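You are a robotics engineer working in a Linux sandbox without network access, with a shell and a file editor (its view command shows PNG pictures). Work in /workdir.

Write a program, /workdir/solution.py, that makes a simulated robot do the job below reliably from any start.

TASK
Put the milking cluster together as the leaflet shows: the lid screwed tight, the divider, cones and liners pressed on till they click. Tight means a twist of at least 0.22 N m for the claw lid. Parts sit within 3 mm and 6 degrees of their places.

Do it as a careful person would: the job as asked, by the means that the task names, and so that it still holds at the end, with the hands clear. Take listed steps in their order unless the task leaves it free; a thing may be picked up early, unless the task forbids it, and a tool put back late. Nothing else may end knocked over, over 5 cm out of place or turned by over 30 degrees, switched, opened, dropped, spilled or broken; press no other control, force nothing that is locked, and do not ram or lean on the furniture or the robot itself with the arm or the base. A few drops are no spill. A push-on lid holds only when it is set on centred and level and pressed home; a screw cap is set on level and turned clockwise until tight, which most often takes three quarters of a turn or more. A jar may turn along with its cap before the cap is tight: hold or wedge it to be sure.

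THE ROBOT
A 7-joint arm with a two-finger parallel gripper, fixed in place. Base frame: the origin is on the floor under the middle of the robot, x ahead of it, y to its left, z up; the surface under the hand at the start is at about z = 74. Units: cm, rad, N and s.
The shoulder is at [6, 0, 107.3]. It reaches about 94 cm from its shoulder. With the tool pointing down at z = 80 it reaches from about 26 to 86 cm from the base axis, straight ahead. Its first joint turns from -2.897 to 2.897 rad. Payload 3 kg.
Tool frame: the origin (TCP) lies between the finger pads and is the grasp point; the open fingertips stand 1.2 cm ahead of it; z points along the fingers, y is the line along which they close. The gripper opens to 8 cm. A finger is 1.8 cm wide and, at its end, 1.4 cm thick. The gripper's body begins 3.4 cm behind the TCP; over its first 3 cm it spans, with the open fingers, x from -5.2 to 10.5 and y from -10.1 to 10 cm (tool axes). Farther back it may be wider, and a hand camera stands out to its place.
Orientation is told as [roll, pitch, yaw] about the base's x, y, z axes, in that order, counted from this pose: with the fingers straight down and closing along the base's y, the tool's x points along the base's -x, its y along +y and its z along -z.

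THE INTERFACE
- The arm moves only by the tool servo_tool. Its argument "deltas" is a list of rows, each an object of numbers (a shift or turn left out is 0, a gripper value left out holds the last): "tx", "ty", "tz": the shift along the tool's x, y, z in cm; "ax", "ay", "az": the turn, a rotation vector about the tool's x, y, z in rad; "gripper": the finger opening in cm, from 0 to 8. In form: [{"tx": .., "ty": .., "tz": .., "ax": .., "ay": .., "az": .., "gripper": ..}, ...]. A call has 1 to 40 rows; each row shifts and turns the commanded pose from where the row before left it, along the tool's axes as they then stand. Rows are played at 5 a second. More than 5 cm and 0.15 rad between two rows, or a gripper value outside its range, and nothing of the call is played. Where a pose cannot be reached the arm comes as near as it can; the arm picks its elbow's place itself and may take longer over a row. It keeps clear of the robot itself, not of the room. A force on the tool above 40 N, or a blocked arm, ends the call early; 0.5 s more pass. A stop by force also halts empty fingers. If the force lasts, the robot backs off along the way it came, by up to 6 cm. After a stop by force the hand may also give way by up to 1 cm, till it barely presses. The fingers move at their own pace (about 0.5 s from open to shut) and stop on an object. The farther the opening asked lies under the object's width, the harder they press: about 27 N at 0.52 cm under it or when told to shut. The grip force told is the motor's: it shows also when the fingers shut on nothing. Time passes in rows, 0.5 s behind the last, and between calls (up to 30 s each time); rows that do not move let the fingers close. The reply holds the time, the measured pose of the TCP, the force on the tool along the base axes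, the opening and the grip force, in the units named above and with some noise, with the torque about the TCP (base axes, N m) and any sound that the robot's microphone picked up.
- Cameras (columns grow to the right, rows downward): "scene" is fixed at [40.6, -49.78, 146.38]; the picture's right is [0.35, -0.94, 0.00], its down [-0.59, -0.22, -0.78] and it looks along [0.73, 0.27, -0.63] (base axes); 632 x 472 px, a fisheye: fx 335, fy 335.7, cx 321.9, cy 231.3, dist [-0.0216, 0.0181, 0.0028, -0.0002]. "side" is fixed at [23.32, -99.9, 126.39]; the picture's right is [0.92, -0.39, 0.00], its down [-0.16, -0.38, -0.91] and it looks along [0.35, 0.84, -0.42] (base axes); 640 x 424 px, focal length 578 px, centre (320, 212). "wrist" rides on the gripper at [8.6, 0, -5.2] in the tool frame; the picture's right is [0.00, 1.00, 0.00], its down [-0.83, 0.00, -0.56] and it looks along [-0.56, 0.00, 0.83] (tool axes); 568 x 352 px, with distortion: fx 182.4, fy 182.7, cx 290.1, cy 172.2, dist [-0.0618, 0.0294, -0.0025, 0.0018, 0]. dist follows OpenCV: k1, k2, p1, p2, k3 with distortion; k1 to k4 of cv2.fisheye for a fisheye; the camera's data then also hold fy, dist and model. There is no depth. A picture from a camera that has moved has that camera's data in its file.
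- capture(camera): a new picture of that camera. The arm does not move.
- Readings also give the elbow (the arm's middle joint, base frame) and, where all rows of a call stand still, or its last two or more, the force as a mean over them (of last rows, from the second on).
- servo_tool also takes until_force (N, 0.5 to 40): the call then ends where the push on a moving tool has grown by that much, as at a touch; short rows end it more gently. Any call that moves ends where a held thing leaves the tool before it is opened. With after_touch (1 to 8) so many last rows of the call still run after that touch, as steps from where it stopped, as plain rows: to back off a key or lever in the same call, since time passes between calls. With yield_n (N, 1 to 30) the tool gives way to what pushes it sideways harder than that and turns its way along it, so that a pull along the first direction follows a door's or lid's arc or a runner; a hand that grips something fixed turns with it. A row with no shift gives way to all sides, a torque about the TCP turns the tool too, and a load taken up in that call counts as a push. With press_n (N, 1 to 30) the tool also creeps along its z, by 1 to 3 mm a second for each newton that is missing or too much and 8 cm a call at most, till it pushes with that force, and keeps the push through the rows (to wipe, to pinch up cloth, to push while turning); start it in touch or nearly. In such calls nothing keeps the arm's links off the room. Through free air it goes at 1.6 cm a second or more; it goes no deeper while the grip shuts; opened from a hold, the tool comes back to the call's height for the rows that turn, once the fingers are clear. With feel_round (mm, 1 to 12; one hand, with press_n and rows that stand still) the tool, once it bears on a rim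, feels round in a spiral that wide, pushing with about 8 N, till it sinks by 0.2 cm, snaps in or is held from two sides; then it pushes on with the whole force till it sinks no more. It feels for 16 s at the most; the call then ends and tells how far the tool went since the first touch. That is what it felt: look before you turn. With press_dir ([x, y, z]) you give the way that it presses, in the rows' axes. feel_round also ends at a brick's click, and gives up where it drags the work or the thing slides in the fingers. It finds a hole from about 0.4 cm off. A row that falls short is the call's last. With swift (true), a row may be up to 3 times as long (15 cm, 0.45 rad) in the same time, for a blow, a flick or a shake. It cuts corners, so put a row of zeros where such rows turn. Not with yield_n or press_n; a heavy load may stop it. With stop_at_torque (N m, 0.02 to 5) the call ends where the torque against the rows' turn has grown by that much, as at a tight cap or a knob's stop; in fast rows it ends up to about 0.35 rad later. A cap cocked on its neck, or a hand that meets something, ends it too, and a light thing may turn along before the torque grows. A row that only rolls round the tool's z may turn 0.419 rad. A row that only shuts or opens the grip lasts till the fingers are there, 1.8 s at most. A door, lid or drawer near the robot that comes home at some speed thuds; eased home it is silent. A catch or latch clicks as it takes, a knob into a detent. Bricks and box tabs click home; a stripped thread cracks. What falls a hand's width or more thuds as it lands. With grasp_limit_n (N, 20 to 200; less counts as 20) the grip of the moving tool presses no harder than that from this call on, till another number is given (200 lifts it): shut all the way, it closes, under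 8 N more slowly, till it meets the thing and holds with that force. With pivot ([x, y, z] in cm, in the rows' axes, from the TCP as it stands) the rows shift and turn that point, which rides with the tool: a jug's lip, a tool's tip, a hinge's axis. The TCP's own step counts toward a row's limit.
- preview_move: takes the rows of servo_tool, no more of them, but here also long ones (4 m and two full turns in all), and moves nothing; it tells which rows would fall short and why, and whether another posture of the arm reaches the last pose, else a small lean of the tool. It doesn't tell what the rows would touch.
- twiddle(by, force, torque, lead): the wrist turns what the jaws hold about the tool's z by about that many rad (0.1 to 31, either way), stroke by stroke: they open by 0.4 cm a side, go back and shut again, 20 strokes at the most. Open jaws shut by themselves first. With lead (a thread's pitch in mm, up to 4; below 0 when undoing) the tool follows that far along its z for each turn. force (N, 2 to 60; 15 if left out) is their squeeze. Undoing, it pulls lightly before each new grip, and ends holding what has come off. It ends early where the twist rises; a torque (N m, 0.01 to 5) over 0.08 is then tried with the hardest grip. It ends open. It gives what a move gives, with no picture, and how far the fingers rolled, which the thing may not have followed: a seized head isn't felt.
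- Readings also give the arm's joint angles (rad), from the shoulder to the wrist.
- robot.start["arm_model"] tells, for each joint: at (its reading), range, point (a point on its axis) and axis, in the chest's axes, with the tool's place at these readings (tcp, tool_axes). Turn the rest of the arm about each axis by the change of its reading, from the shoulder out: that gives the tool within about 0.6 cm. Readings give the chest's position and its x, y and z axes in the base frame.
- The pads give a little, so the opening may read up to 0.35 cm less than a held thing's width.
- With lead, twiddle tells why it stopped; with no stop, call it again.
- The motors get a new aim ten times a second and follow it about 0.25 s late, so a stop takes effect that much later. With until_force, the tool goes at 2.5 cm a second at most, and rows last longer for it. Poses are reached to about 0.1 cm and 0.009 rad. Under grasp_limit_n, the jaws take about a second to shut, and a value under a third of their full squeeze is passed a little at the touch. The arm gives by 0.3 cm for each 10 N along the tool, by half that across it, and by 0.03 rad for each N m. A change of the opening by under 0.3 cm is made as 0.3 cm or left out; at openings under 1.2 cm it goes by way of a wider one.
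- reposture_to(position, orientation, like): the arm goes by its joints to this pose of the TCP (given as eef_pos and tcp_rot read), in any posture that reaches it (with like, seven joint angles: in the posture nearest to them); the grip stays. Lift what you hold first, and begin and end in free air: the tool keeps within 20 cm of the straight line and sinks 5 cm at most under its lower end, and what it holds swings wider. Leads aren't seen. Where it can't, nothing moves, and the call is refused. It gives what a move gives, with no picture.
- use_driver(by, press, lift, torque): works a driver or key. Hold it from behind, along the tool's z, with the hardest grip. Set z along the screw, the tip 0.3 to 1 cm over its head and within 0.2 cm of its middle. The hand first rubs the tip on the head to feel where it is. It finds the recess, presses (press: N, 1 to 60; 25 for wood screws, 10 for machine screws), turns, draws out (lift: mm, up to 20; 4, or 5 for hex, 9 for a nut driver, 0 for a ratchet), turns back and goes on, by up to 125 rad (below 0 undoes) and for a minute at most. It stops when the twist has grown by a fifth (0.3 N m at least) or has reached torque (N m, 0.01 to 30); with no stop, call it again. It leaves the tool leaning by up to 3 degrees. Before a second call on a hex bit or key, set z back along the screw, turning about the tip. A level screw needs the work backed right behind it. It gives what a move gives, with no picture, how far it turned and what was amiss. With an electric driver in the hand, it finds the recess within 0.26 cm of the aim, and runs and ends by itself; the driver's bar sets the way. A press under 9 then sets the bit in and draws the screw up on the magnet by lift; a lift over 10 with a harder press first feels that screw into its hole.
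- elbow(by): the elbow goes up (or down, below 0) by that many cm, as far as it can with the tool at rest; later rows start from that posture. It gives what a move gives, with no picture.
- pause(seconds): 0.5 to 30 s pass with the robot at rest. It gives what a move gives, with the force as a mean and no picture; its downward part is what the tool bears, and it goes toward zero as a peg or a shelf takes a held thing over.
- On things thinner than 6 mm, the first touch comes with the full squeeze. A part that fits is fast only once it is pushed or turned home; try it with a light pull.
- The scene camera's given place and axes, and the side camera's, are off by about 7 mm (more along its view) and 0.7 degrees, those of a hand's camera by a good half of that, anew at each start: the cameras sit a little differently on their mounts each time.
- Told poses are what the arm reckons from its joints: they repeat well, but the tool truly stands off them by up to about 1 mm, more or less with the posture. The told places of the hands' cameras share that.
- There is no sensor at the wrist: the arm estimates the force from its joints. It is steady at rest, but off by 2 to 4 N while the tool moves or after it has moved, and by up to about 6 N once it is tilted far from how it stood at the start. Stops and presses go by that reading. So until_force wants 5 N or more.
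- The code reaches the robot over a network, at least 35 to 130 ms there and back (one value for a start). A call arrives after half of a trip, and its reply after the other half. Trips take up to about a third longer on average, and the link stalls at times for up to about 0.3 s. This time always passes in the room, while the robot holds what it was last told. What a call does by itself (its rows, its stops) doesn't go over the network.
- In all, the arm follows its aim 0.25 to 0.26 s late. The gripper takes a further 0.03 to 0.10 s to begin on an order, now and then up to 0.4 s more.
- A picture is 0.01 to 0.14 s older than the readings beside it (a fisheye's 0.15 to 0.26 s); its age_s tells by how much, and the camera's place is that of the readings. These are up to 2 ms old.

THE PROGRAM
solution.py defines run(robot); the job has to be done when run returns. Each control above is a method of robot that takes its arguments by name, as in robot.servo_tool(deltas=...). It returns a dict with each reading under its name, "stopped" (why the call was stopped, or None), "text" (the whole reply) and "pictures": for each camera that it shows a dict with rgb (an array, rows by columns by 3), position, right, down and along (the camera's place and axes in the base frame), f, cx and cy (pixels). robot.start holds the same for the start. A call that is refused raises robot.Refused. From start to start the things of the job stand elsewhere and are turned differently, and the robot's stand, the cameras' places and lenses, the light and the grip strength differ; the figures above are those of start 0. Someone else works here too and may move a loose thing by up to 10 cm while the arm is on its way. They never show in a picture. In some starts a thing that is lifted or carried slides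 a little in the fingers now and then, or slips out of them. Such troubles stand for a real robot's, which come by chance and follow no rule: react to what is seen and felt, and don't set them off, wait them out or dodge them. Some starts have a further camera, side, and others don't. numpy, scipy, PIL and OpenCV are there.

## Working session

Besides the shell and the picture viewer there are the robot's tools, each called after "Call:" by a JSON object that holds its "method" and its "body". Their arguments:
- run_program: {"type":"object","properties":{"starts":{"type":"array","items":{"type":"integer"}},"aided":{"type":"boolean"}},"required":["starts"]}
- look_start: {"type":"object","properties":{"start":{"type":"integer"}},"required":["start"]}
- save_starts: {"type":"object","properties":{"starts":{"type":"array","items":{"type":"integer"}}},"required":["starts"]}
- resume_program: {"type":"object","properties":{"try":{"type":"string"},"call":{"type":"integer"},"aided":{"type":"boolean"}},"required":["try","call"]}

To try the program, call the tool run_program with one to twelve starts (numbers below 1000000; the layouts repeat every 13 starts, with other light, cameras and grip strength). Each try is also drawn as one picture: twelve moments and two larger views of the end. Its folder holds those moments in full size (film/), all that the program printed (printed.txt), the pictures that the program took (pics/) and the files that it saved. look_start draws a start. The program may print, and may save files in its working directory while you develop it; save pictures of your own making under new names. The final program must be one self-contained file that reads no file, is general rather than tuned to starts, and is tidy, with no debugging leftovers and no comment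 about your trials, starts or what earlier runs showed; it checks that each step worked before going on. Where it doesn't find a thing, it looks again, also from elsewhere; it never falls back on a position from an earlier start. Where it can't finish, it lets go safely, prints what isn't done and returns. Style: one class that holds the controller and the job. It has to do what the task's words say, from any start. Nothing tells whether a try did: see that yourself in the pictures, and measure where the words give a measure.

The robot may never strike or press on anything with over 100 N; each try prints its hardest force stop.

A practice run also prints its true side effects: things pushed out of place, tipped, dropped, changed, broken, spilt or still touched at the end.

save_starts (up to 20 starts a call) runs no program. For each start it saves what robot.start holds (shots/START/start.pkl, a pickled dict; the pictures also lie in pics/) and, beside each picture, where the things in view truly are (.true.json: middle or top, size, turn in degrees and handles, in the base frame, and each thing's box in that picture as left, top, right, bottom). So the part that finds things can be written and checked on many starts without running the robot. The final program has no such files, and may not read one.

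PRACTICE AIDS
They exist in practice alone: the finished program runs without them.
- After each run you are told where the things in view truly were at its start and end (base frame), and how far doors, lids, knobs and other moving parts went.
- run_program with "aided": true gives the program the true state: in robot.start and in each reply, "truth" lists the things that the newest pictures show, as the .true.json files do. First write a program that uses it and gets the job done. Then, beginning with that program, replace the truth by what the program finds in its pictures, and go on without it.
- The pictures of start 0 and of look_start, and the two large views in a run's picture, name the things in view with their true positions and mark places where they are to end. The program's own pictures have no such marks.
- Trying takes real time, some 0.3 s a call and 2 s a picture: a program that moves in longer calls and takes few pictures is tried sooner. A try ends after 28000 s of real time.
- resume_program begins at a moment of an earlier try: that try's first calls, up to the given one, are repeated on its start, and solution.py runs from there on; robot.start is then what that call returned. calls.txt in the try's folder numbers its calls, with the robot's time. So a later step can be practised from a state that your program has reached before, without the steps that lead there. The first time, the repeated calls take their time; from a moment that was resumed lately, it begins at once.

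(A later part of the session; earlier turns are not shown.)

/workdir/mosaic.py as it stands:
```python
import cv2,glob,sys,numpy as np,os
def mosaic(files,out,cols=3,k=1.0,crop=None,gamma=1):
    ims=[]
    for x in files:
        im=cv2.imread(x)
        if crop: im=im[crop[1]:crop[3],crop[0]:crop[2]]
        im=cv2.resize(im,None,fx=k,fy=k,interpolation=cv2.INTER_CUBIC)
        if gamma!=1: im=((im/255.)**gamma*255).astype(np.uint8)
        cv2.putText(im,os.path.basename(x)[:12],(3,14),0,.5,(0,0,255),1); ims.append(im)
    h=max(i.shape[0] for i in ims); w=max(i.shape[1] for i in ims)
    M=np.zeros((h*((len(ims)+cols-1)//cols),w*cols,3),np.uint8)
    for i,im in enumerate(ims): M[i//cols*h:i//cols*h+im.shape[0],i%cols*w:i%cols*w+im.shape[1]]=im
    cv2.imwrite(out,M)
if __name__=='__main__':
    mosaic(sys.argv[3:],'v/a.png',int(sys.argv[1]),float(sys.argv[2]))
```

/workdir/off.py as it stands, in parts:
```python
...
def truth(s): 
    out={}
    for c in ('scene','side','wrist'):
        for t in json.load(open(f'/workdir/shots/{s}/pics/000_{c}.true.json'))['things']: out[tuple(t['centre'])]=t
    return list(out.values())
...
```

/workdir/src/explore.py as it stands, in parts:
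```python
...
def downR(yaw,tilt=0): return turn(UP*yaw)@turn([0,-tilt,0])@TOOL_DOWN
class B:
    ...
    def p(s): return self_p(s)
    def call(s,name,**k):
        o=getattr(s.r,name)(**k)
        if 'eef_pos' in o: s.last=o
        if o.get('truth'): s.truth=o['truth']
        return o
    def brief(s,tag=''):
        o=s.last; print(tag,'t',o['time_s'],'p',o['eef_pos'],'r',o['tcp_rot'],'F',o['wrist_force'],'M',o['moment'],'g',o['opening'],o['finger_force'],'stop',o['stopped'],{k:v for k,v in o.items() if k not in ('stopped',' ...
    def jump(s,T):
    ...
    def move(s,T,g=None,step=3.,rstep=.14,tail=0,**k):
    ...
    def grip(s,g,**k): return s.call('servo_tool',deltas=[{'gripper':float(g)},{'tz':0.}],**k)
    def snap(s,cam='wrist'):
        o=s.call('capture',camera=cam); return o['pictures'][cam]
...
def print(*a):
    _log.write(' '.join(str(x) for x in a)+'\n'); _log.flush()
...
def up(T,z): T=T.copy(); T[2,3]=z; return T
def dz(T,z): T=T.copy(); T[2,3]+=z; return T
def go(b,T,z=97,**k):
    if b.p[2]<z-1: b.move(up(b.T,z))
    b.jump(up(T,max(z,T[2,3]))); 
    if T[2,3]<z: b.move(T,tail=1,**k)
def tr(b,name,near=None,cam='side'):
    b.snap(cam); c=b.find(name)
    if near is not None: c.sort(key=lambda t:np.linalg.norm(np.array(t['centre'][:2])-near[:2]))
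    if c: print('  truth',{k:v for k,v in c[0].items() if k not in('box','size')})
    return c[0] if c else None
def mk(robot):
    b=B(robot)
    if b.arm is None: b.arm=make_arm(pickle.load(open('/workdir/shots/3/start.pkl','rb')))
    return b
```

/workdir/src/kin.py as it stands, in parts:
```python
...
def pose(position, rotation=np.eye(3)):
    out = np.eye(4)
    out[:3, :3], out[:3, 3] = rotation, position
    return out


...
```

```bash
cd /workdir; cat src/shapes.py; cat src/fit.py; cat off.py; cat solution.py | tail -60; ls runs
```

```text
# ---------------------------------------------------------------- shapes

def turned(profile, frame=np.eye(4), facets=24):
    """A solid of revolution; the (radius, height) profile runs up the outside and down the inside."""
    angles = np.arange(facets) * 2 * np.pi / facets
    return Record(profile=np.array(profile, float), frame=frame, half=None,
                  section=np.c_[np.cos(angles), np.sin(angles)])


def block(low, high, frame=np.eye(4)):
    half = (np.array(high, float) - low) / 2
    return Record(profile=np.array([(0, -half[2]), (1, -half[2]), (1, half[2]), (0, half[2])]),
                  frame=frame @ pose(low + half), half=half,
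                  section=np.array([(1, 1), (-1, 1), (-1, -1), (1, -1)]) * half[:2])


def swing(start, end):
    """The shortest turn that takes one direction to another."""
    axis = np.cross(start, end)
    size = np.linalg.norm(axis)
    return turn((axis / size if size > 1e-9 else np.array([1.0, 0, 0])) * np.arctan2(size, np.dot(start, end)))


def rod(start, end, radius):
    along = np.array(end, float) - start
    length = np.linalg.norm(along)
    return turned([(0, 0), (radius, 0), (radius, length), (0, length)], pose(start, swing(UP, along / length)), 12)


def piece_distance(piece, points):
    local = apply(inverse(piece.frame), points)
    if piece.half is not None:
        over = np.abs(local) - piece.half
        return np.linalg.norm(np.maximum(over, 0), axis=-1) + np.minimum(over.max(-1), 0)
    r, z = np.hypot(local[..., 0], local[..., 1]), local[..., 2]
    nearest, inside = np.full(r.shape, np.inf), np.zeros(r.shape, bool)
    for (r0, z0), (r1, z1) in zip(piece.profile, np.roll(piece.profile, -1, 0)):
        if r0 or r1:
            share = np.clip(((r - r0) * (r1 - r0) + (z - z0) * (z1 - z0)) / ((r1 - r0) ** 2 + (z1 - z0) ** 2), 0, 1)
            nearest = np.minimum(nearest, np.hypot(r - r0 - share * (r1 - r0), z - z0 - share * (z1 - z0)))
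            if z0 != z1:
                inside ^= ((z0 > z) != (z1 > z)) & (r < r0 + (z - z0) * (r1 - r0) / (z1 - z0))
    return np.where(inside, -nearest, nearest)


def piece_edges(piece, spacing):
    """Points on the mesh's edges: place, direction, the two faces' normals, and whether it is a crease."""
    profile, section = piece.profile, piece.section
    corners = np.dstack([profile[:, :1] * section[:, 0], profile[:, :1] * section[:, 1],
                         profile[:, 1:] + 0 * section[:, 0]])
    corners = apply(piece.frame, corners)
    beside, above = np.roll(corners, -1, 1), np.roll(corners, -1, 0)
    normals = unit(np.cross(np.roll(beside, -1, 0) - corners, above - beside))
    rows = []
    for ends, others in ((beside, np.roll(normals, 1, 0)), (above, np.roll(normals, 1, 1))):
        for j, i in np.ndindex(corners.shape[:2]):
            along = ends[j, i] - corners[j, i]
            length, fold = np.linalg.norm(along), normals[j, i] @ others[j, i]
            if length > 1e-6 and abs(fold) < 0.9999 and normals[j, i].any():
                count = int(np.ceil(length / spacing))
                rows += [(*corners[j, i] + along * (k + 0.5) / count, *along / length,
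                          *normals[j, i], *others[j, i], fold < 0.8) for k in range(count)]
    return np.array(rows)


def make_shape(pieces, spacing=0.6, cell=0.2, drawn=None):
    """Edges for fitting to pictures and a grid of signed distances for sight lines and clearances."""
    everything = [piece_edges(piece, spacing) for piece in pieces]
    low, high = np.vstack(everything)[:, :3].min(0), np.vstack(everything)[:, :3].max(0)
    origin = low - 6 * cell
    grid = np.indices(((high - low) / cell + 14).astype(int)).transpose(1, 2, 3, 0) * cell + origin
    field = np.min([piece_distance(piece, grid) for piece in pieces], 0).astype(np.float32)
    edges = np.vstack(everything[:drawn])
    shape = Record(field=field, origin=origin, cell=cell, middle=(low + high) / 2, low=low, high=high,
                   reach=np.linalg.norm(high - low) / 2, points=edges[:, :3], along=edges[:, 3:6],
                   left=edges[:, 6:9], right=edges[:, 9:12], crease=edges[:, 12] > 0)
    return shape


def distance(shape, points):
    """Signed distance from points, given in the shape's frame, to its surface."""
    index = (points - shape.origin) / shape.cell
    within = np.clip(index, 0, np.array(shape.field.shape) - 1)
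    value = ndimage.map_coordinates(shape.field, within.reshape(-1, 3).T, order=1).reshape(points.shape[:-1])
    beyond = np.linalg.norm(index - within, axis=-1) * shape.cell
    return np.where(beyond > 0, np.hypot(value, beyond), value)


# ---------------------------------------------------------------- pictures

def make_view(picture, tool, opening):
    axes = Rotation.from_matrix(np.array([picture['right'], picture['down'], picture['along']]).T).as_matrix()
    rgb = np.asarray(picture['rgb'], np.float32)
    view = Record(told=pose(picture['position'], axes), tool=tool, rgb=rgb, tone=np.sqrt(rgb + 8),
                  focal=np.array([picture['f'], picture.get('fy', picture['f'])]),
                  centre=np.array([picture['cx'], picture['cy']]),
                  lens=np.r_[picture.get('dist', []), np.zeros(5)][:5], opening=opening)
    view.camera = view.told
    view.free = free_of_hand(view)
    return view


def project(view, points, camera=None):
    camera = view.camera if camera is None else camera
    local = (points - camera[:3, 3]) @ camera[:3, :3]
    depth = np.maximum(local[..., 2], 0.3 * np.abs(local[..., :2]).max(-1) + 1e-6)
    x, y = local[..., 0] / depth, local[..., 1] / depth
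    k1, k2, p1, p2, k3 = view.lens
    r2 = x * x + y * y
    gain = 1 + r2 * (k1 + r2 * (k2 + r2 * k3))
    bent = np.stack([x * gain + 2 * p1 * x * y + p2 * (r2 + 2 * x * x),
                     y * gain + p1 * (r2 + 2 * y * y) + 2 * p2 * x * y], -1)
    return bent * view.focal + view.centre


def free_of_hand(view):
    """1 where the picture is not covered by the hand itself."""
    height, width = view.rgb.shape[:2]
    free = np.ones((height, width), np.uint8)
    boxes = [((-3, 2.6), (y, y + 4), (-8, -3.5)) for y in range(-10, 10, 4)]
    gap = view.opening / 2
    for side in (-1, 1):
        boxes += [((-1.0, 1.0), (side * gap, side * (gap + 1.5)), (-1.0, 1.2)),
                  ((-1.0, 1.0), (side * (gap + 0.3), side * (gap + 2.1)), (-2.2, -1.0)),
                  ((-1.1, 1.1), (side * (gap + 0.3), side * (gap + 2.8)), (-4.0, -2.2))]
    for box in boxes:
        corners = np.array(np.meshgrid(*box)).reshape(3, -1).T
        outline = project(view, apply(view.tool, corners)).round().astype(np.int32)
        cv2.fillConvexPoly(free, cv2.convexHull(outline), 0)
    free[:2], free[:, :2], free[:, -2:], free[int(height * 0.87):] = 0, 0, 0, 0
    return cv2.erode(free, np.ones((3, 3), np.uint8)).astype(np.float32)


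def sample(image, pixels):
    flat = pixels.reshape(-1, 2).astype(np.float32)
    count = len(flat)
    padded = np.resize(flat, (count // 1024 + 1, 1024, 2)) if count else np.zeros((1, 1024, 2), np.float32)
    values = cv2.remap(image, padded, None, cv2.INTER_LINEAR, borderValue=0)
    return values.reshape(-1, *image.shape[2:])[:count].reshape(pixels.shape[:-1] + image.shape[2:])


def hidden(points, eye, things):
    """Which points are out of sight from the eye, behind any of the things."""
    rays = unit(eye - points)
    covered = np.zeros(len(points), bool)
    for thing in things:
        middle = apply(thing.pose, thing.shape.middle)
        ahead = ((middle - points) * rays).sum(1)
        aside = np.linalg.norm(points + ahead[:, None] * rays - middle, axis=1)
        near = np.flatnonzero((aside < thing.shape.reach) & (ahead > -thing.shape.reach) & ~covered)
        if len(near):
            first = np.maximum(ahead[near] - thing.shape.reach, 0.25)
            last = np.minimum(ahead[near] + thing.shape.reach, np.linalg.norm(eye - points[near], axis=1))
            steps = np.linspace(first, last, int(min(8 + 5 * thing.shape.reach, 60))).T
            path = points[near, None] + steps[..., None] * rays[near, None]
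            covered[near] = distance(thing.shape, apply(inverse(thing.pose), path)).min(1) < -0.05
    return covered


def outline(thing, view, others=()):
    """The thing's edge points that show in the view, with their pixels and outward normals."""
    shape = thing.shape
    eye = view.camera[:3, 3]
    sight = apply(inverse(thing.pose), eye) - shape.points
    left, right = (shape.left * sight).sum(1) > 0, (shape.right * sight).sum(1) > 0
    index = np.flatnonzero((left != right) | (shape.crease & left & right))
    pixels = project(view, apply(thing.pose, shape.points[index]))
    index = index[sample(view.free, pixels) > 0.99]
    index = index[~hidden(apply(thing.pose, shape.points[index]), eye, [thing, *others])]
    points = shape.points[index]
    pixels, onward, outward = (project(view, apply(thing.pose, points + 0.02 * step))
                               for step in (0, shape.along[index], shape.left[index] + shape.right[index]))
    normals = unit((onward - pixels)[:, ::-1] * (1, -1))
    normals *= np.where((normals * (outward - pixels)).sum(1) < 0, -1, 1)[:, None]
    return Record(thing=thing, view=view, index=index, points=points, pixels=pixels, normals=normals,
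                  rim=(left != right)[index])


def find_edges(line, reach):
    """Looks along each normal for the picture's edge; adds its place and how clear it is."""
    offsets = np.arange(-reach - 1.5, reach + 1.6, 0.5)
    across = line.pixels[:, None] + offsets[:, None] * line.normals[:, None]
    aside = 0.8 * line.normals[:, None, ::-1] * (1, -1)
    tones = sum(sample(line.view.tone, across + k * aside) for k in (-1, 0, 1)) / 3
    slope = np.linalg.norm(tones[:, 2:] - tones[:, :-2], axis=-1)
    peak = (slope[:, 1:-1] >= slope[:, :-2]) & (slope[:, 1:-1] >= slope[:, 2:])
    merit = peak * np.minimum(slope[:, 1:-1], 1.5 + 0.2 * slope[:, 1:-1]) * np.exp(-(offsets[2:-2] / reach) ** 2)
    best, each = merit.argmax(1), np.arange(len(merit))
    before, top, after = (slope[each, best + k] for k in range(3))
    shift = offsets[best + 2] + 0.25 * np.clip((before - after) / np.minimum(before - 2 * top + after, -1e-6), -1, 1)
    line.found, line.shift = line.pixels + shift[:, None] * line.normals, shift
    line.clear = np.clip((top - 0.3) / 0.9, 0, 1) * (merit[each, best] > 0) * (sample(line.view.free, line.found) > 0.99)
    return line


def nudged(frame, change, about=np.zeros(3)):
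    """A frame shifted and turned by a small change, both in the outer axes, about a point of its own."""
    rotation = turn(change[3:]) @ frame[:3, :3]
    return pose(apply(frame, about) + change[:3] - rotation @ about, rotation)


def edge_rows(line, camera=False):
    """Misfits of a line's points, and their derivatives by a nudge of the thing (and of the camera)."""
    thing, view = line.thing, line.view
    world = apply(thing.pose, line.points)
    pixels = project(view, world)
    slope = np.stack([((project(view, world + 0.01 * axis) - pixels) * line.normals).sum(1) / 0.01
                      for axis in np.eye(3)], 1)
    by_thing = np.hstack([slope, np.cross(world - apply(thing.pose, thing.shape.middle), slope)])
    axes = view.told[:3, :3]
    by_camera = -np.hstack([slope @ axes, np.cross(world - view.camera[:3, 3], slope) @ axes])
    return ((pixels - line.found) * line.normals).sum(1), by_thing, by_camera


def mount_camera(views, mount):
    for view in views:
        view.camera = view.told @ pose(mount[:3], turn(mount[3:]))


def fit(things, views, reaches=(5, 3, 2, 1.5), others=(), mount=None):
    """Moves the things (and the camera's mount, if given) until their edges lie on the pictures' edges.

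    Each thing's `slack` tells how far each of its six freedoms may be expected to move."""
    size = 6 * len(things) + 6
    moved = np.zeros(size)
    stiffness = np.r_[np.concatenate([thing.slack for thing in things]), [0.5] * 3, [0.01] * 3] ** -2.0
    if mount is None:
        stiffness[-6:] = 1e12
    else:
        moved[-6:] = mount
    for reach in reaches:
        lines = [(k, find_edges(outline(thing, view, [o for o in (*things, *others) if o is not thing]), reach))
                 for k, thing in enumerate(things) for view in views]
        for _ in range(3):
            normal, pull = np.diag(stiffness), -stiffness * moved
            for k, line in lines:
                misfit, by_thing, by_camera = edge_rows(line)
                weight = line.clear * np.where(line.rim, 1, 0.6) / (1 + (misfit / (0.3 * reach)) ** 2)
                rows = np.hstack([by_thing, by_camera])
                place = np.r_[6 * k:6 * k + 6, size - 6:size]
                normal[np.ix_(place, place)] += rows.T @ (rows * weight[:, None])
                pull[place] -= rows.T @ (weight * misfit)
            step = np.linalg.solve(normal, pull)
            moved += step
            for k, thing in enumerate(things):
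                thing.pose = nudged(thing.pose, step[6 * k:6 * k + 6], thing.shape.middle)
            if mount is not None:
                mount[:] = moved[-6:]
                mount_camera(views, mount)
    for k, thing in enumerate(things):
        mine = [line for owner, line in lines if owner == k]
        agree = np.concatenate([np.minimum(2 * line.clear, 1) * (np.abs(edge_rows(line)[0]) < 0.9) for line in mine])
        rim = np.concatenate([line.rim for line in mine])
        thing.support, thing.seen = agree[rim].sum() / max(rim.sum(), 1), int(rim.sum())
    return lines
import json,glob,pickle,time,sys,os
for _f in ('kin','shapes','fit'): exec(open(f'/workdir/src/{_f}.py').read())
np.set_printoptions(precision=2,suppress=True,linewidth=170)
CAM_IN_TOOL=pose([8.6,0,-5.2],Rotation.from_matrix(np.array([[0,1,0],[-.8265,0,-.563],[-.563,0,.8265]]).T).as_matrix())
def pic(path):
    p=json.load(open(path.replace('.png','.json'))); p['rgb']=cv2.imread(path)[:,:,::-1].copy(); return p
def loadv(path,opening=8):
    p=pic(path); ax=Rotation.from_matrix(np.array([p['right'],p['down'],p['along']]).T).as_matrix()
    v=make_view(p,pose(p['position'],ax)@inverse(CAM_IN_TOOL),opening); v.name=path; return v
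def views_of(run,first=1): return [loadv(f) for f in sorted(glob.glob(f'/workdir/runs/{run}/pics/*wrist.png'))[first:]]
def truth(s): 
    out={}
    for c in ('scene','side','wrist'):
        for t in json.load(open(f'/workdir/shots/{s}/pics/000_{c}.true.json'))['things']: out[tuple(t['centre'])]=t
    return list(out.values())
def draw(view,things,k=3,size=None,centre=None,others=(),gamma=.75):
    im=((view.rgb[:,:,::-1]/255)**gamma*255).astype(np.uint8)
    if size:
        c=project(view,centre); x0,y0=(c-size/2).round().astype(int)
        im=cv2.warpAffine(im,np.array([[1.,0,-x0],[0,1,-y0]]),(size,size))
    else: x0=y0=0
    im=cv2.resize(im,None,fx=k,fy=k,interpolation=cv2.INTER_CUBIC)
    for t in things:
        l=outline(t,view,[o for o in (*things,*others) if o is not t])
        for p,r in zip(l.pixels,l.rim):
            q=((p-(x0,y0)+.5)*k-.5)
            cv2.circle(im,(int(q[0]*16),int(q[1]*16)),16 if k>1.4 else 8,(0,0,255) if r else (0,255,0),-1,cv2.LINE_AA,4)
    return im
def tile(ims,cols,out='/workdir/v/a.png'):
    h=max(i.shape[0] for i in ims); w=max(i.shape[1] for i in ims)
    M=np.zeros((h*((len(ims)+cols-1)//cols),w*cols,3),np.uint8)
    for i,im in enumerate(ims): M[i//cols*h:i//cols*h+im.shape[0],i%cols*w:i%cols*w+im.shape[1]]=im
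    cv2.imwrite(out,M)
        pass
        return o
    def move(s,T,g=None,step=3.,rstep=.14,tail=0,**k):
        A=s.T; Ra=A[:3,:3]; d=T[:3,3]-A[:3,3]
        rv=Rotation.from_matrix(Ra.T@T[:3,:3]).as_rotvec(); n=int(max(1,np.ceil(np.linalg.norm(d)/step),np.ceil(np.linalg.norm(rv)/rstep)))
        rows=[]
        for i in range(n):
            t=(Ra@turn(rv*i/n)).T@d/n
            rows.append({k:float(v) for k,v in dict(tx=t[0],ty=t[1],tz=t[2],ax=rv[0]/n,ay=rv[1]/n,az=rv[2]/n).items()})
        rows+=[{'tz':0.}]*tail
        if g is not None: rows[0]['gripper']=float(g)
        while rows:
            o=s.call('servo_tool',deltas=rows[:40],**k); rows=rows[40:]
            if o['stopped']: break
        return o
    def grip(s,g,**k): return s.call('servo_tool',deltas=[{'gripper':float(g)},{'tz':0.}],**k)
    def snap(s,cam='wrist'):
        o=s.call('capture',camera=cam); return o['pictures'][cam]
    def find(s,name): return [t for t in s.truth if name in t['name']]
def self_p(s): return np.array(s.last['eef_pos'],float)
_log=open('log.txt','a')
def print(*a):
    _log.write(' '.join(str(x) for x in a)+'\n'); _log.flush()
np.set_printoptions(precision=2,suppress=True,linewidth=200)
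def lookT(c,az,tilt,d):
    az=np.radians(az); tilt=np.radians(tilt); R=downR(az,tilt-.5964)
    al=np.array([np.sin(tilt)*np.cos(az),np.sin(tilt)*np.sin(az),-np.cos(tilt)])
    return pose(np.array(c)-al*d-R@CAM_T,R)
def up(T,z): T=T.copy(); T[2,3]=z; return T
def dz(T,z): T=T.copy(); T[2,3]+=z; return T
def go(b,T,z=97,**k):
    if b.p[2]<z-1: b.move(up(b.T,z))
    b.jump(up(T,max(z,T[2,3]))); 
    if T[2,3]<z: b.move(T,tail=1,**k)
def tr(b,name,near=None,cam='side'):
    b.snap(cam); c=b.find(name)
    if near is not None: c.sort(key=lambda t:np.linalg.norm(np.array(t['centre'][:2])-near[:2]))
    if c: print('  truth',{k:v for k,v in c[0].items() if k not in('box','size')})
    return c[0] if c else None
def mk(robot):
    b=B(robot)
    if b.arm is None: b.arm=make_arm(pickle.load(open('/workdir/shots/3/start.pkl','rb')))
    return b
def run(robot):
    b=mk(robot); C=np.array([67.1,2.05,74])
    for az,t,d in ((0,62,14),(-60,72,16),(-90,75,16),(45,55,14)):
        go(b,lookT(C+[0,0,5],az,t,d)); b.snap(); b.snap('side')
    for az,t,d in ((-70,65,15),(-30,40,16)):
        go(b,lookT([54.3,-11.5,80.5],az,t,d)); b.snap(); b.snap('side')
    for yaw in (0,60,150):
        go(b,pose([52,35,92],downR(np.radians(yaw)))); b.snap('side'); b.snap('scene')
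    # ball
    T=pose([53.3,46.2,75.35],downR(.7)); b.grip(4); go(b,T); b.brief('at ball'); b.grip(0); b.brief('grip'); b.snap()
    T=pose(C+[0,0,7],downR(0)); go(b,T); b.snap(); b.brief('over')
    b.move(dz(T,-4.5),step=.3,until_force=6); b.brief('down'); tr(b,'ball',cam='wrist')
    b.grip(2.3); b.move(dz(b.T,8)); tr(b,'ball',cam='wrist'); 
    # seal
    T=pose([77.7,39.3,76.3],downR(0)); b.grip(7.5); go(b,T); b.brief('at seal'); b.snap()
    for g in (6.2,5.8,5.4,5.0): b.grip(g); b.brief('g%s'%g); tr(b,'seal',cam='wrist')
    b.move(dz(T,5)); b.brief('lift'); tr(b,'seal',cam='wrist'); b.snap('side')
002_start0
003_start0
003_start11
003_start3
004_start0
004_start1
004_start10
004_start11
004_start2
004_start3
004_start4
004_start5
004_start6
004_start7
004_start8
004_start9
005_start3
```

View /workdir/start0/pics/000_scene.png

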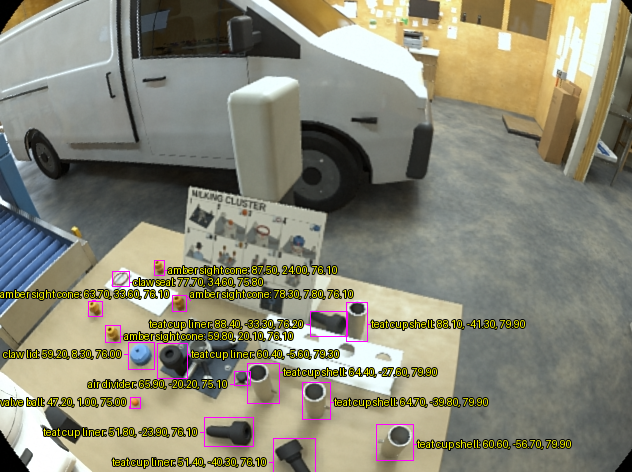

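```bash
cd /workdir; cat > tt.py <<'E'
exec(open('off.py').read())
for s in map(int,sys.argv[1:]):
    print('start',s)
    for t in sorted(truth(s),key=lambda t:t['name']): print('  ',{k:v for k,v in t.items() if k not in('box',)})
E
python3 tt.py 3; ls shots/3/pics; cat runs/005_start3/log.txt | cut -c1-260
```

```text
start 3
   {'name': 'air divider', 'centre': [81.4, 4.2, 75.1], 'size': [3.5, 3.5, 2.2], 'yaw': 51.0, 'tilt': 0, 'foot_top_z': [74.0, 76.2]}
   {'name': 'amber sight cone', 'centre': [60.5, 25.0, 76.1], 'size': [3.6, 3.6, 4.3], 'yaw': -52.0, 'tilt': 0, 'foot_top_z': [74.0, 78.3]}
   {'name': 'amber sight cone', 'centre': [54.9, 53.5, 76.1], 'size': [3.6, 3.6, 4.3], 'yaw': 117.0, 'tilt': 0, 'foot_top_z': [74.0, 78.3]}
   {'name': 'amber sight cone', 'centre': [80.4, 11.4, 76.1], 'size': [3.6, 3.6, 4.3], 'yaw': 79.0, 'tilt': 0, 'foot_top_z': [74.0, 78.3]}
   {'name': 'amber sight cone', 'centre': [67.3, 34.5, 76.1], 'size': [3.6, 3.6, 4.3], 'yaw': -91.0, 'tilt': 0, 'foot_top_z': [74.0, 78.3]}
   {'name': 'claw lid', 'centre': [79.1, 20.1, 76.8], 'size': [6.0, 6.0, 4.0], 'yaw': 15.0, 'tilt': 0, 'foot_top_z': [74.8, 78.8]}
   {'name': 'claw seal', 'centre': [77.7, 39.3, 75.8], 'size': [5.9, 5.9, 0.4], 'yaw': -92.0, 'tilt': 0, 'foot_top_z': [75.6, 76.0]}
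   {'name': 'teat cup liner', 'centre': [64.7, 23.7, 76.1], 'size': [5.4, 5.4, 9.7], 'yaw': 153.0, 'tilt': 77, 'foot_top_z': [71.7, 80.6]}
   {'name': 'teat cup liner', 'centre': [79.4, -8.7, 76.1], 'size': [5.4, 5.4, 9.7], 'yaw': -153.0, 'tilt': 77, 'foot_top_z': [72.2, 80.1]}
   {'name': 'teat cup liner', 'centre': [70.2, -24.6, 76.3], 'size': [5.4, 5.4, 9.7], 'yaw': -19.0, 'tilt': 81, 'foot_top_z': [72.9, 79.8]}
   {'name': 'teat cup liner', 'centre': [66.8, -34.9, 76.1], 'size': [5.4, 5.4, 9.7], 'yaw': -169.0, 'tilt': 77, 'foot_top_z': [72.4, 79.9]}
   {'name': 'teat cup shell', 'centre': [75.5, -49.7, 79.9], 'size': [4.3, 5.5, 11.8], 'yaw': 105.0, 'tilt': 0, 'foot_top_z': [74.0, 85.8]}
   {'name': 'teat cup shell', 'centre': [54.3, -11.0, 79.9], 'size': [4.3, 5.5, 11.8], 'yaw': 165.0, 'tilt': 0, 'foot_top_z': [74.0, 85.8]}
   {'name': 'teat cup shell', 'centre': [54.3, -26.1, 79.9], 'size': [4.3, 5.5, 11.8], 'yaw': 85.0, 'tilt': 0, 'foot_top_z': [74.0, 85.8]}
   {'name': 'teat cup shell', 'centre': [62.6, -44.2, 79.9], 'size': [4.3, 5.5, 11.8], 'yaw': -3.0, 'tilt': 0, 'foot_top_z': [74.0, 85.8]}
   {'name': 'valve ball', 'centre': [53.3, 46.2, 75.0], 'size': [2.0, 2.0, 2.0], 'yaw': -71.0, 'tilt': 0, 'foot_top_z': [74.0, 76.0]}
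000_scene.json
000_scene.png
000_scene.true.json
000_side.json
000_side.png
000_side.true.json
000_wrist.json
000_wrist.png
000_wrist.true.json
no ik [67.1  7.6 97. ]
at ball t 59.2 p [53.23, 46.27, 75.27] r [0.004, 0.004, 0.702] F [0.3, -0.5, -0.1] M [0.27, 0.07, 0.04] g 4.0 0.1 stop None {}
grip t 60.3 p [53.24, 46.28, 75.3] r [0.005, 0.004, 0.702] F [0.6, -0.3, -0.2] M [0.29, 0.06, 0.03] g 1.83 31.1 stop None {'mean force': [0.57, -0.41, -0.26]}
over t 66.6 p [67.04, 2.16, 81.03] r [-0.002, 0.0, 0.002] F [0.3, 0.0, 0.0] M [0.26, 0.03, 0.13] g 1.83 30.9 stop None {}
down t 68.0 p [67.02, 2.12, 80.7] r [0.0, 0.002, 0.004] F [0.2, -0.2, 0.6] M [0.26, 0.06, 0.05] g 1.83 31.1 stop stopped in row 4: the force on the tool changed by as much as was asked; the commanded pose now lies on the row's line, as far along as the tool go
  truth {'name': 'valve ball', 'centre': [67.0, 2.1, 80.4], 'yaw': -111.0, 'tilt': 1, 'foot_top_z': [79.4, 81.4]}
  truth {'name': 'valve ball', 'centre': [67.0, 2.0, 77.2], 'yaw': -112.0, 'tilt': 3, 'foot_top_z': [76.1, 78.3]}
no ik [77.7 39.3 97. ]
at seal t 76.7 p [76.84, 37.49, 77.44] r [0.002, 0.0, 0.0] F [-0.3, -0.2, 1.0] M [0.2, -0.15, 0.1] g 7.53 0.1 stop None {'out of reach, approached as far as the arm can': 'row 15 (row 15: the arm is stretched; short by 2.3 cm and 0.0 rad)'}
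g6.2 t 77.9 p [76.86, 37.47, 77.48] r [0.002, 0.0, 0.009] F [-0.3, 0.0, 1.1] M [0.26, -0.13, 0.06] g 6.23 0.1 stop None {'mean force': [-0.26, -0.09, 1.13]}
  truth {'name': 'claw seal', 'centre': [77.7, 39.3, 75.8], 'yaw': -92.0, 'tilt': 0, 'foot_top_z': [75.6, 76.0]}
g5.8 t 79.1 p [76.86, 37.48, 77.47] r [0.002, 0.0, 0.009] F [-0.3, 0.0, 1.1] M [0.26, -0.13, 0.06] g 5.83 0.1 stop None {'mean force': [-0.25, -0.05, 1.12]}
  truth {'name': 'claw seal', 'centre': [77.7, 39.3, 75.8], 'yaw': -92.0, 'tilt': 0, 'foot_top_z': [75.6, 76.0]}
g5.4 t 80.4 p [76.86, 37.47, 77.47] r [0.002, 0.0, 0.009] F [-0.2, -0.1, 1.1] M [0.27, -0.13, 0.06] g 5.42 0.1 stop None {'mean force': [-0.27, -0.06, 1.12]}
  truth {'name': 'claw seal', 'centre': [77.7, 39.3, 75.8], 'yaw': -92.0, 'tilt': 0, 'foot_top_z': [75.6, 76.0]}
g5.0 t 81.6 p [76.86, 37.47, 77.47] r [0.002, 0.0, 0.009] F [-0.2, -0.1, 1.2] M [0.26, -0.13, 0.06] g 5.02 0.1 stop None {'mean force': [-0.27, -0.06, 1.11]}
  truth {'name': 'claw seal', 'centre': [77.7, 39.3, 75.8], 'yaw': -92.0, 'tilt': 0, 'foot_top_z': [75.6, 76.0]}
lift t 82.4 p [76.83, 37.63, 77.83] r [0.003, -0.002, 0.009] F [0.6, 0.3, 0.4] M [0.26, 0.07, 0.08] g 5.02 0.0 stop None {'out of reach, approached as far as the arm can': 'row 1 (row 1: the arm is stretched; short by 1.8 cm and 0.0 rad)'}
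  truth {'name': 'claw seal', 'centre': [77.7, 39.3, 75.8], 'yaw': -92.0, 'tilt': 0, 'foot_top_z': [75.6, 76.0]}
```

```bash
cd /workdir; ls runs/003_start0/pics | head -80 | tr '\n' ' '; python3 -c "
from mosaic import *
import glob
f=sorted(glob.glob('runs/003_start0/pics/*wrist.png'))
f=[x for x in f if 24<=int(x.split('/')[-1][:3])<=36]
print(f)
mosaic(f[:4],'v/a.png',2,1.6,None,0.9)
"
```

```text
000_scene.json 000_scene.png 000_side.json 000_side.png 000_wrist.json 000_wrist.png 006_wrist.json 006_wrist.png 009_wrist.json 009_wrist.png 015_wrist.json 015_wrist.png 018_wrist.json 018_wrist.png 022_wrist.json 022_wrist.png 028_wrist.json 028_wrist.png 031_wrist.json 031_wrist.png 035_wrist.json 035_wrist.png 041_wrist.json 041_wrist.png 044_wrist.json 044_wrist.png 050_wrist.json 050_wrist.png 056_wrist.json 056_wrist.png 062_wrist.json 062_wrist.png 067_wrist.json 067_wrist.png ['runs/003_start0/pics/028_wrist.png', 'runs/003_start0/pics/031_wrist.png', 'runs/003_start0/pics/035_wrist.png']
```

View /workdir/v/a.png

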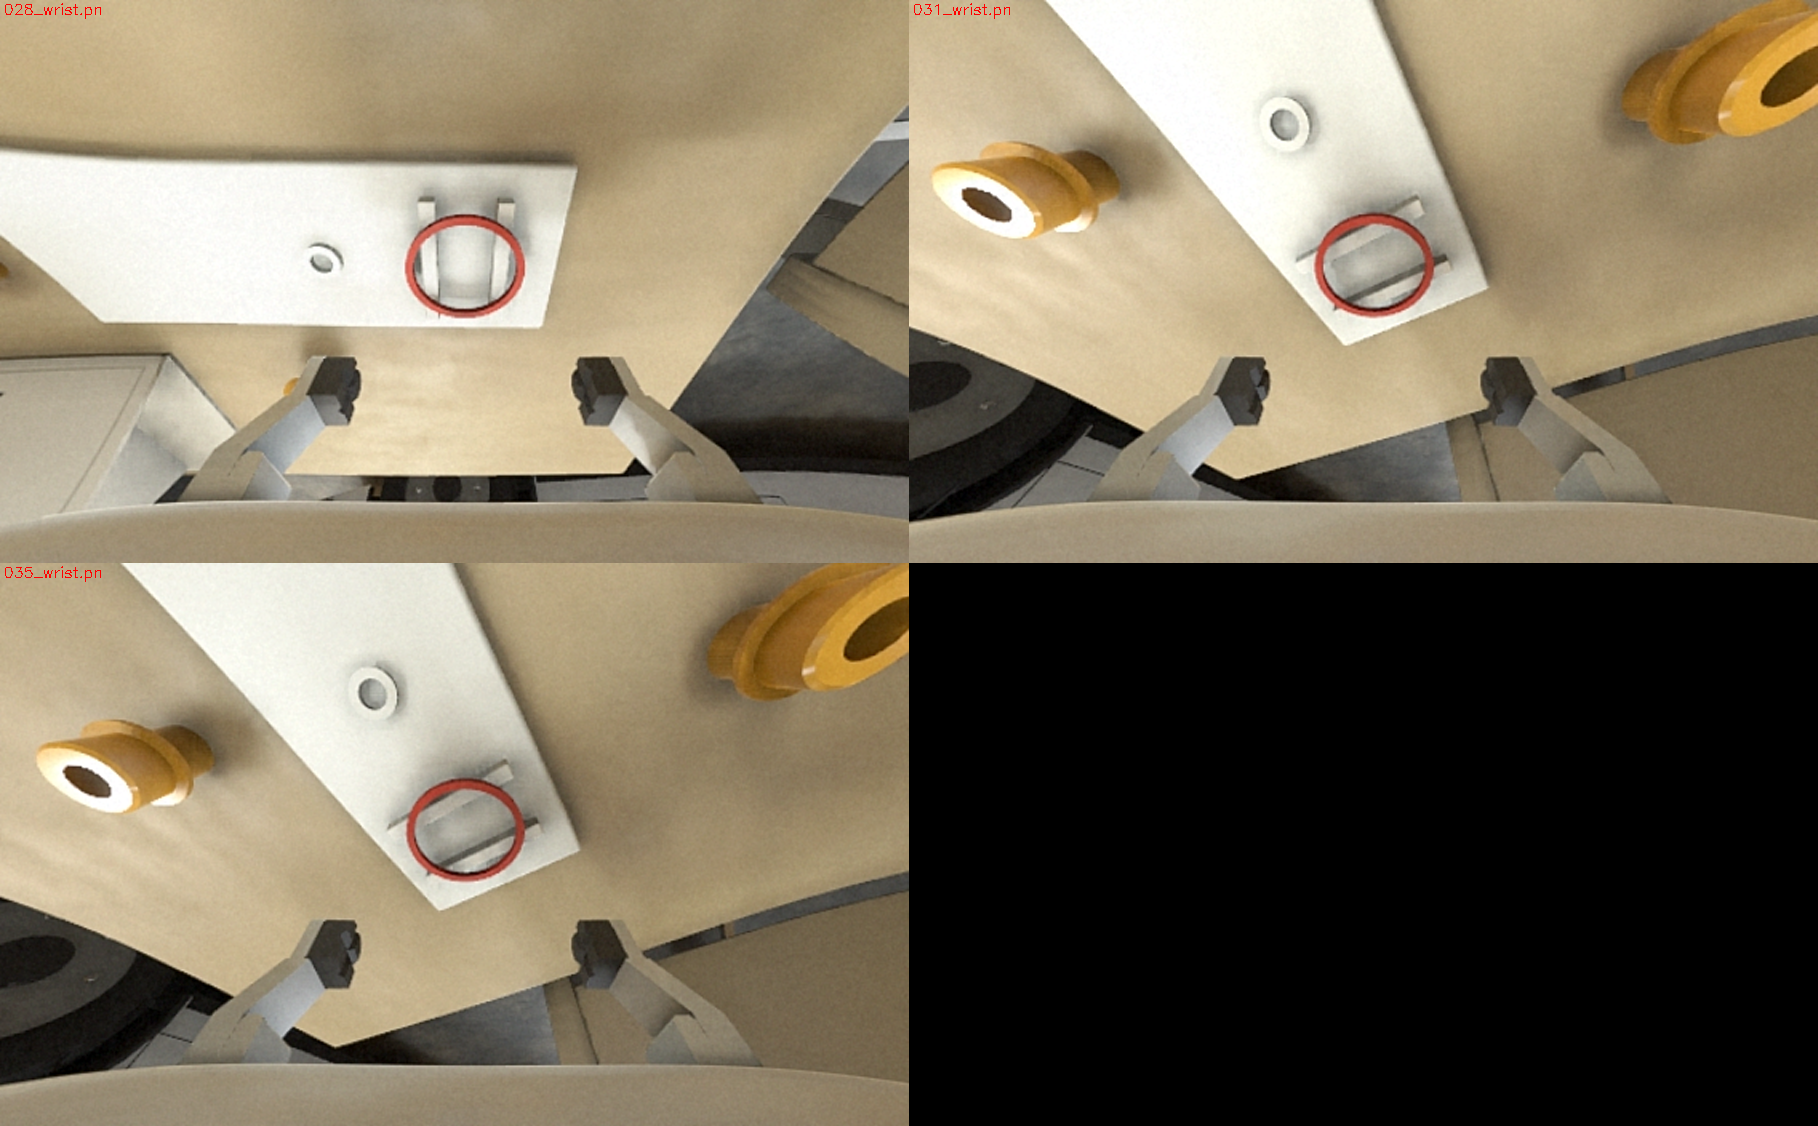

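```bash
cd /workdir; python3 - <<'E'
s=open('src/explore.py').read()
s=s.replace("""    if b.p[2]<z-1: b.move(up(b.T,z))""","""    if b.p[2]<z-1: b.move(up(b.T,z),step=2.5)""")
s=s.replace("'stop',o['stopped'],","'stop',(o['stopped'] or '')[:70],")
s=s.replace("""print(tag,'t',o['time_s']""","""print(tag,'t',o['time_s']""")
s+='''
def ball(b,C):
    T=pose([53.3,46.2,75.35],downR(.7)); b.grip(4); go(b,T); b.grip(0)
    T=pose(C+[0,0,7],downR(0)); go(b,T); b.grip(2.3); b.move(dz(b.T,8))
'''
open('src/explore.py','w').write(s)
E
cat > e.py <<'E'
def run(robot):
    b=mk(robot); C=np.array([67.1,2.05,74])
    ball(b,C)
    R=downR(.15,.25); S=np.array([77.7,39.3,75.8])
    T=pose(S-R[:,2]*.5,R); b.grip(7.2); go(b,T,z=90); b.move(T,tail=1); b.brief('at seal'); b.snap()
    for g in (6.1,5.7,5.35): b.grip(g); b.brief('g%s'%g); tr(b,'seal',cam='wrist')
    b.move(dz(T,5)); b.brief('lift'); tr(b,'seal',cam='wrist'); b.snap('side')
    T=pose(C+[0,0,6.5]-R[:,2]*.5,R); go(b,T,z=90); b.move(T,tail=1); b.brief('over'); tr(b,'seal',cam='wrist')
    b.move(dz(T,-2.0),step=.3,until_force=6); b.brief('down'); tr(b,'seal',cam='wrist')
    b.grip(7); b.brief('open'); tr(b,'seal',cam='wrist'); b.move(dz(b.T,4)); tr(b,'seal',cam='wrist')
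    # lid
    R=downR(0); T=pose([79.1,20.1,76.2],R); b.grip(8); go(b,T,z=90); b.move(T,tail=1); b.brief('at lid'); b.snap()
    b.grip(0); b.brief('grip'); tr(b,'lid',cam='wrist')
    T=pose(C+[0,0,8],R); go(b,T,z=90); b.move(T,tail=1); b.brief('over'); tr(b,'lid',cam='wrist')
    b.move(dz(T,-3.0),step=.3,until_force=6); b.brief('down'); tr(b,'lid',cam='wrist')
    for i in range(3):
        o=b.call('twiddle',by=12,force=30,torque=0.4,lead=3); b.brief('twiddle'); print(o['text'][-600:]); tr(b,'lid',cam='wrist'); tr(b,'seal',cam='side')
        break
E
cat src/kin.py src/explore.py e.py > solution.py
```

```text
(no output)
```

Call:
{"method": "run_program", "body": {"starts": [3], "aided": true}}

```text
start 3: the program ran to its end; ended at 105 s after 52 calls; force stops 0; side effects: none; picture: runs/006_start3/film.png
truly, at the start (base frame, cm): valve ball middle [53.3, 46.2, 75.0], turned -71.0 degrees; claw seal middle [77.7, 39.3, 75.8], turned -92.0 degrees; teat cup shell middle [75.5, -49.7, 79.9], turned 105.0 degrees; teat cup shell middle [54.3, -11.0, 79.9], turned 165.0 degrees; teat cup shell middle [54.3, -26.1, 79.9], turned 85.0 degrees; teat cup shell middle [62.6, -44.2, 79.9], turned -3.0 degrees; claw lid middle [79.1, 20.1, 76.8], turned 15.0 degrees; air divider middle [81.4, 4.2, 75.1], turned 51.0 degrees; amber sight cone middle [60.5, 25.0, 76.1], turned -52.0 degrees; teat cup liner middle [64.7, 23.7, 76.1], turned 153.0 degrees; amber sight cone middle [54.9, 53.5, 76.1], turned 117.0 degrees; teat cup liner middle [79.4, -8.7, 76.1], turned -153.0 degrees; amber sight cone middle [80.4, 11.4, 76.1], turned 79.0 degrees; teat cup liner middle [70.2, -24.6, 76.3], turned -19.0 degrees; amber sight cone middle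 [67.3, 34.5, 76.1], turned -91.0 degrees; teat cup liner middle [66.8, -34.9, 76.1], turned -169.0 degrees
truly, at the end (base frame, cm): claw seal middle [77.7, 39.3, 75.8], turned -93.0 degrees; teat cup shell middle [75.5, -49.7, 79.9], turned 105.0 degrees; teat cup shell middle [54.3, -11.0, 79.9], turned 165.0 degrees; teat cup shell middle [54.3, -26.1, 79.9], turned 85.0 degrees; teat cup shell middle [62.6, -44.2, 79.9], turned -3.0 degrees; claw lid middle [67.0, 2.0, 80.9], turned -165.0 degrees; air divider middle [81.4, 4.2, 75.1], turned 51.0 degrees; amber sight cone middle [60.5, 25.0, 76.1], turned -52.0 degrees; teat cup liner middle [64.7, 23.7, 76.1], turned 153.0 degrees; amber sight cone middle [54.9, 53.5, 76.1], turned 117.0 degrees; teat cup liner middle [79.4, -8.7, 76.1], turned -153.0 degrees; amber sight cone middle [80.4, 11.4, 76.1], turned 79.0 degrees; teat cup liner middle [70.2, -24.6, 76.3], turned -19.0 degrees; amber sight cone middle [67.3, 34.5, 76.1], turned -91.0 degrees; teat cup liner middle [66.8, -34.9, 76.1], turned -169.0 degrees; leaflet middle [95.4, 2.0, 87.3], turned -90.0 degrees
```

```bash
cd /workdir; cut -c1-900 runs/006_start3/log.txt; cat runs/006_start3/calls.txt | cut -c1-60 | tail -22; python3 -c "
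from mosaic import *
import glob
f=sorted(glob.glob('runs/006_start3/pics/*wrist.png'))[1:]
print(f)
mosaic([f[i] for i in (0,3,4,9,10,11,12,13)],'v/a.png',3,1,None,0.9)
"
```

```text
at seal t 24.8 p [77.56, 39.31, 76.27] r [0.002, -0.248, 0.148] F [0.1, 0.3, 1.4] M [0.21, 0.02, -0.09] g 7.22 0.1 stop  {}
g6.1 t 26.1 p [77.56, 39.31, 76.27] r [-0.007, -0.251, 0.152] F [0.5, 0.3, 1.7] M [0.2, 0.01, -0.05] g 6.11 0.1 stop  {'mean force': [0.41, 0.31, 1.63]}
  truth {'name': 'claw seal', 'centre': [77.7, 39.3, 75.8], 'yaw': -92.0, 'tilt': 0, 'foot_top_z': [75.6, 76.0]}
g5.7 t 27.6 p [77.56, 39.31, 76.28] r [-0.007, -0.251, 0.152] F [0.3, 0.3, 1.6] M [0.16, 0.11, -0.01] g 5.74 0.4 stop  {'mean force': [0.37, 0.43, 1.62]}
  truth {'name': 'claw seal', 'centre': [77.7, 39.2, 75.8], 'yaw': -92.0, 'tilt': 0, 'foot_top_z': [75.6, 76.0]}
g5.35 t 29.3 p [77.57, 39.31, 76.29] r [-0.007, -0.253, 0.152] F [0.3, 0.2, 1.6] M [0.18, 0.11, -0.01] g 5.3 0.1 stop  {'mean force': [0.28, 0.23, 1.65]}
  truth {'name': 'claw seal', 'centre': [77.7, 39.2, 75.8], 'yaw': -92.0, 'tilt': 0, 'foot_top_z': [75.6, 76.0]}
lift t 30.5 p [77.6, 39.3, 81.26] r [0.002, -0.248, 0.148] F [-1.1, -0.4, 1.9] M [0.11, -0.19, -0.03] g 5.3 1.3 stop  {}
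  truth {'name': 'claw seal', 'centre': [77.8, 39.2, 80.1], 'yaw': -93.0, 'tilt': 0, 'foot_top_z': [79.9, 80.4]}
over t 36.9 p [67.03, 1.98, 80.93] r [0.0, -0.246, 0.147] F [0.8, -0.4, 1.2] M [0.22, 0.28, 0.14] g 5.27 0.1 stop  {}
  truth {'name': 'claw seal', 'centre': [77.7, 39.3, 75.8], 'yaw': -93.0, 'tilt': 0, 'foot_top_z': [75.6, 76.0]}
down t 38.9 p [67.06, 2.0, 79.86] r [0.0, -0.246, 0.147] F [0.1, 0.2, 1.8] M [0.25, 0.03, 0.11] g 5.27 0.0 stop stopped in row 7: the force on the tool changed by as much as was aske {'stopped in row 7': "the force on the tool changed by as much as was asked; the commanded pose now lies on the row's line, as far along as the tool got"}
  truth {'name': 'claw seal', 'centre': [77.7, 39.3, 75.8], 'yaw': -93.0, 'tilt': 0, 'foot_top_z': [75.6, 76.0]}
open t 40.1 p [67.07, 2.03, 79.87] r [0.002, -0.251, 0.152] F [0.9, 0.1, -0.1] M [0.19, 0.05, 0.08] g 6.97 0.0 stop  {'mean force': [0.62, 0.24, 0.42]}
  truth {'name': 'claw seal', 'centre': [77.7, 39.3, 75.8], 'yaw': -93.0, 'tilt': 0, 'foot_top_z': [75.6, 76.0]}
  truth {'name': 'claw seal', 'centre': [77.7, 39.3, 75.8], 'yaw': -93.0, 'tilt': 0, 'foot_top_z': [75.6, 76.0]}
at lid t 48.5 p [79.13, 20.15, 76.24] r [0.003, -0.002, 0.0] F [1.3, -0.6, 0.1] M [0.26, 0.04, 0.12] g 7.97 0.1 stop  {}
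grip t 50.2 p [79.12, 20.1, 76.23] r [-0.003, -0.005, 0.0] F [1.0, -0.6, -0.8] M [0.3, 0.07, 0.21] g 5.74 30.6 stop  {'mean force': [1.11, -0.63, -0.5]}
  truth {'name': 'claw lid', 'centre': [79.2, 20.0, 76.8], 'yaw': 15.0, 'tilt': 0, 'foot_top_z': [74.8, 78.8]}
over t 56.4 p [67.11, 2.12, 82.02] r [-0.005, 0.002, 0.0] F [-1.0, 0.0, -0.2] M [0.17, -0.13, 0.1] g 5.74 31.0 stop  {}
  truth {'name': 'claw lid', 'centre': [67.1, 2.0, 82.6], 'yaw': 15.0, 'tilt': 0, 'foot_top_z': [80.6, 84.6]}
down t 58.2 p [67.03, 2.07, 80.82] r [-0.003, 0.0, 0.0] F [-0.9, -0.1, 0.5] M [0.12, -0.08, 0.04] g 5.74 31.3 stop stopped in row 6: the force on the tool changed by as much as was aske {'stopped in row 6': "the force on the tool changed by as much as was asked; the commanded pose now lies on the row's line, as far along as the tool got"}
  truth {'name': 'claw lid', 'centre': [67.0, 2.0, 81.3], 'yaw': 15.0, 'tilt': 0, 'foot_top_z': [79.3, 83.4]}
twiddle t 104.8 p [66.96, 2.07, 80.43] r [0.0, 0.002, 0.747] F [-1.1, 0.5, 1.4] M [-0.08, 0.0, 0.07] g 7.28 0.1 stop the twist at the wrist rose to the torque asked for {'mean force': [-1.08, 0.52, 1.45], 'fingers rolled': 9.25, 'strokes': 6}
time_s: 104.8
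eef_pos: [66.96, 2.07, 80.43]
tcp_rot: [0.0, 0.002, 0.747]
wrist_force: [-1.1, 0.5, 1.4]
mean force: [-1.08, 0.52, 1.45]
moment: [-0.08, 0.0, 0.07]
opening: 7.28
finger_force: 0.1
joint angles: [-0.112, 0.599, 0.145, 1.974, -0.15, 0.581, -0.613]
elbow: [30.51, -1.51, 128.8]
chest position: [0.01, 0.02, 107.29]
chest axes: [[1.0, 0.0, 0.0], [0.0, 1.0, 0.0], [0.0, 0.0, 1.0]]
fingers rolled: 9.25
strokes: 6
stopped: the twist at the wrist rose to the torque asked for
  truth {'name': 'claw lid', 'centre': [67.0, 2.0, 80.9], 'yaw': -165.0, 'tilt': 0, 'foot_top_z': [78.9, 82.9]}
  truth {'name': 'claw seal', 'centre': [77.7, 39.3, 75.8], 'yaw': -93.0, 'tilt': 0, 'foot_top_z': [75.6, 76.0]}
31 40.1 s servo_tool
32 40.1 s capture
33 41.1 s servo_tool
34 41.2 s capture
35 42.3 s servo_tool
36 43.5 s servo_tool
37 45.8 s reposture_to
38 47.6 s servo_tool
39 48.5 s servo_tool
40 48.6 s capture
41 50.2 s servo_tool
42 50.3 s capture
43 52.1 s servo_tool
44 54.1 s reposture_to
45 55.4 s servo_tool
46 56.4 s servo_tool
47 56.4 s capture
48 58.2 s servo_tool
49 58.3 s capture
50 104.8 s twiddle
51 104.8 s capture
52 104.9 s capture
['runs/006_start3/pics/018_wrist.png', 'runs/006_start3/pics/020_wrist.png', 'runs/006_start3/pics/022_wrist.png', 'runs/006_start3/pics/025_wrist.png', 'runs/006_start3/pics/027_wrist.png', 'runs/006_start3/pics/034_wrist.png', 'runs/006_start3/pics/036_wrist.png', 'runs/006_start3/pics/039_wrist.png', 'runs/006_start3/pics/041_wrist.png', 'runs/006_start3/pics/048_wrist.png', 'runs/006_start3/pics/050_wrist.png', 'runs/006_start3/pics/056_wrist.png', 'runs/006_start3/pics/059_wrist.png', 'runs/006_start3/pics/062_wrist.png']
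```

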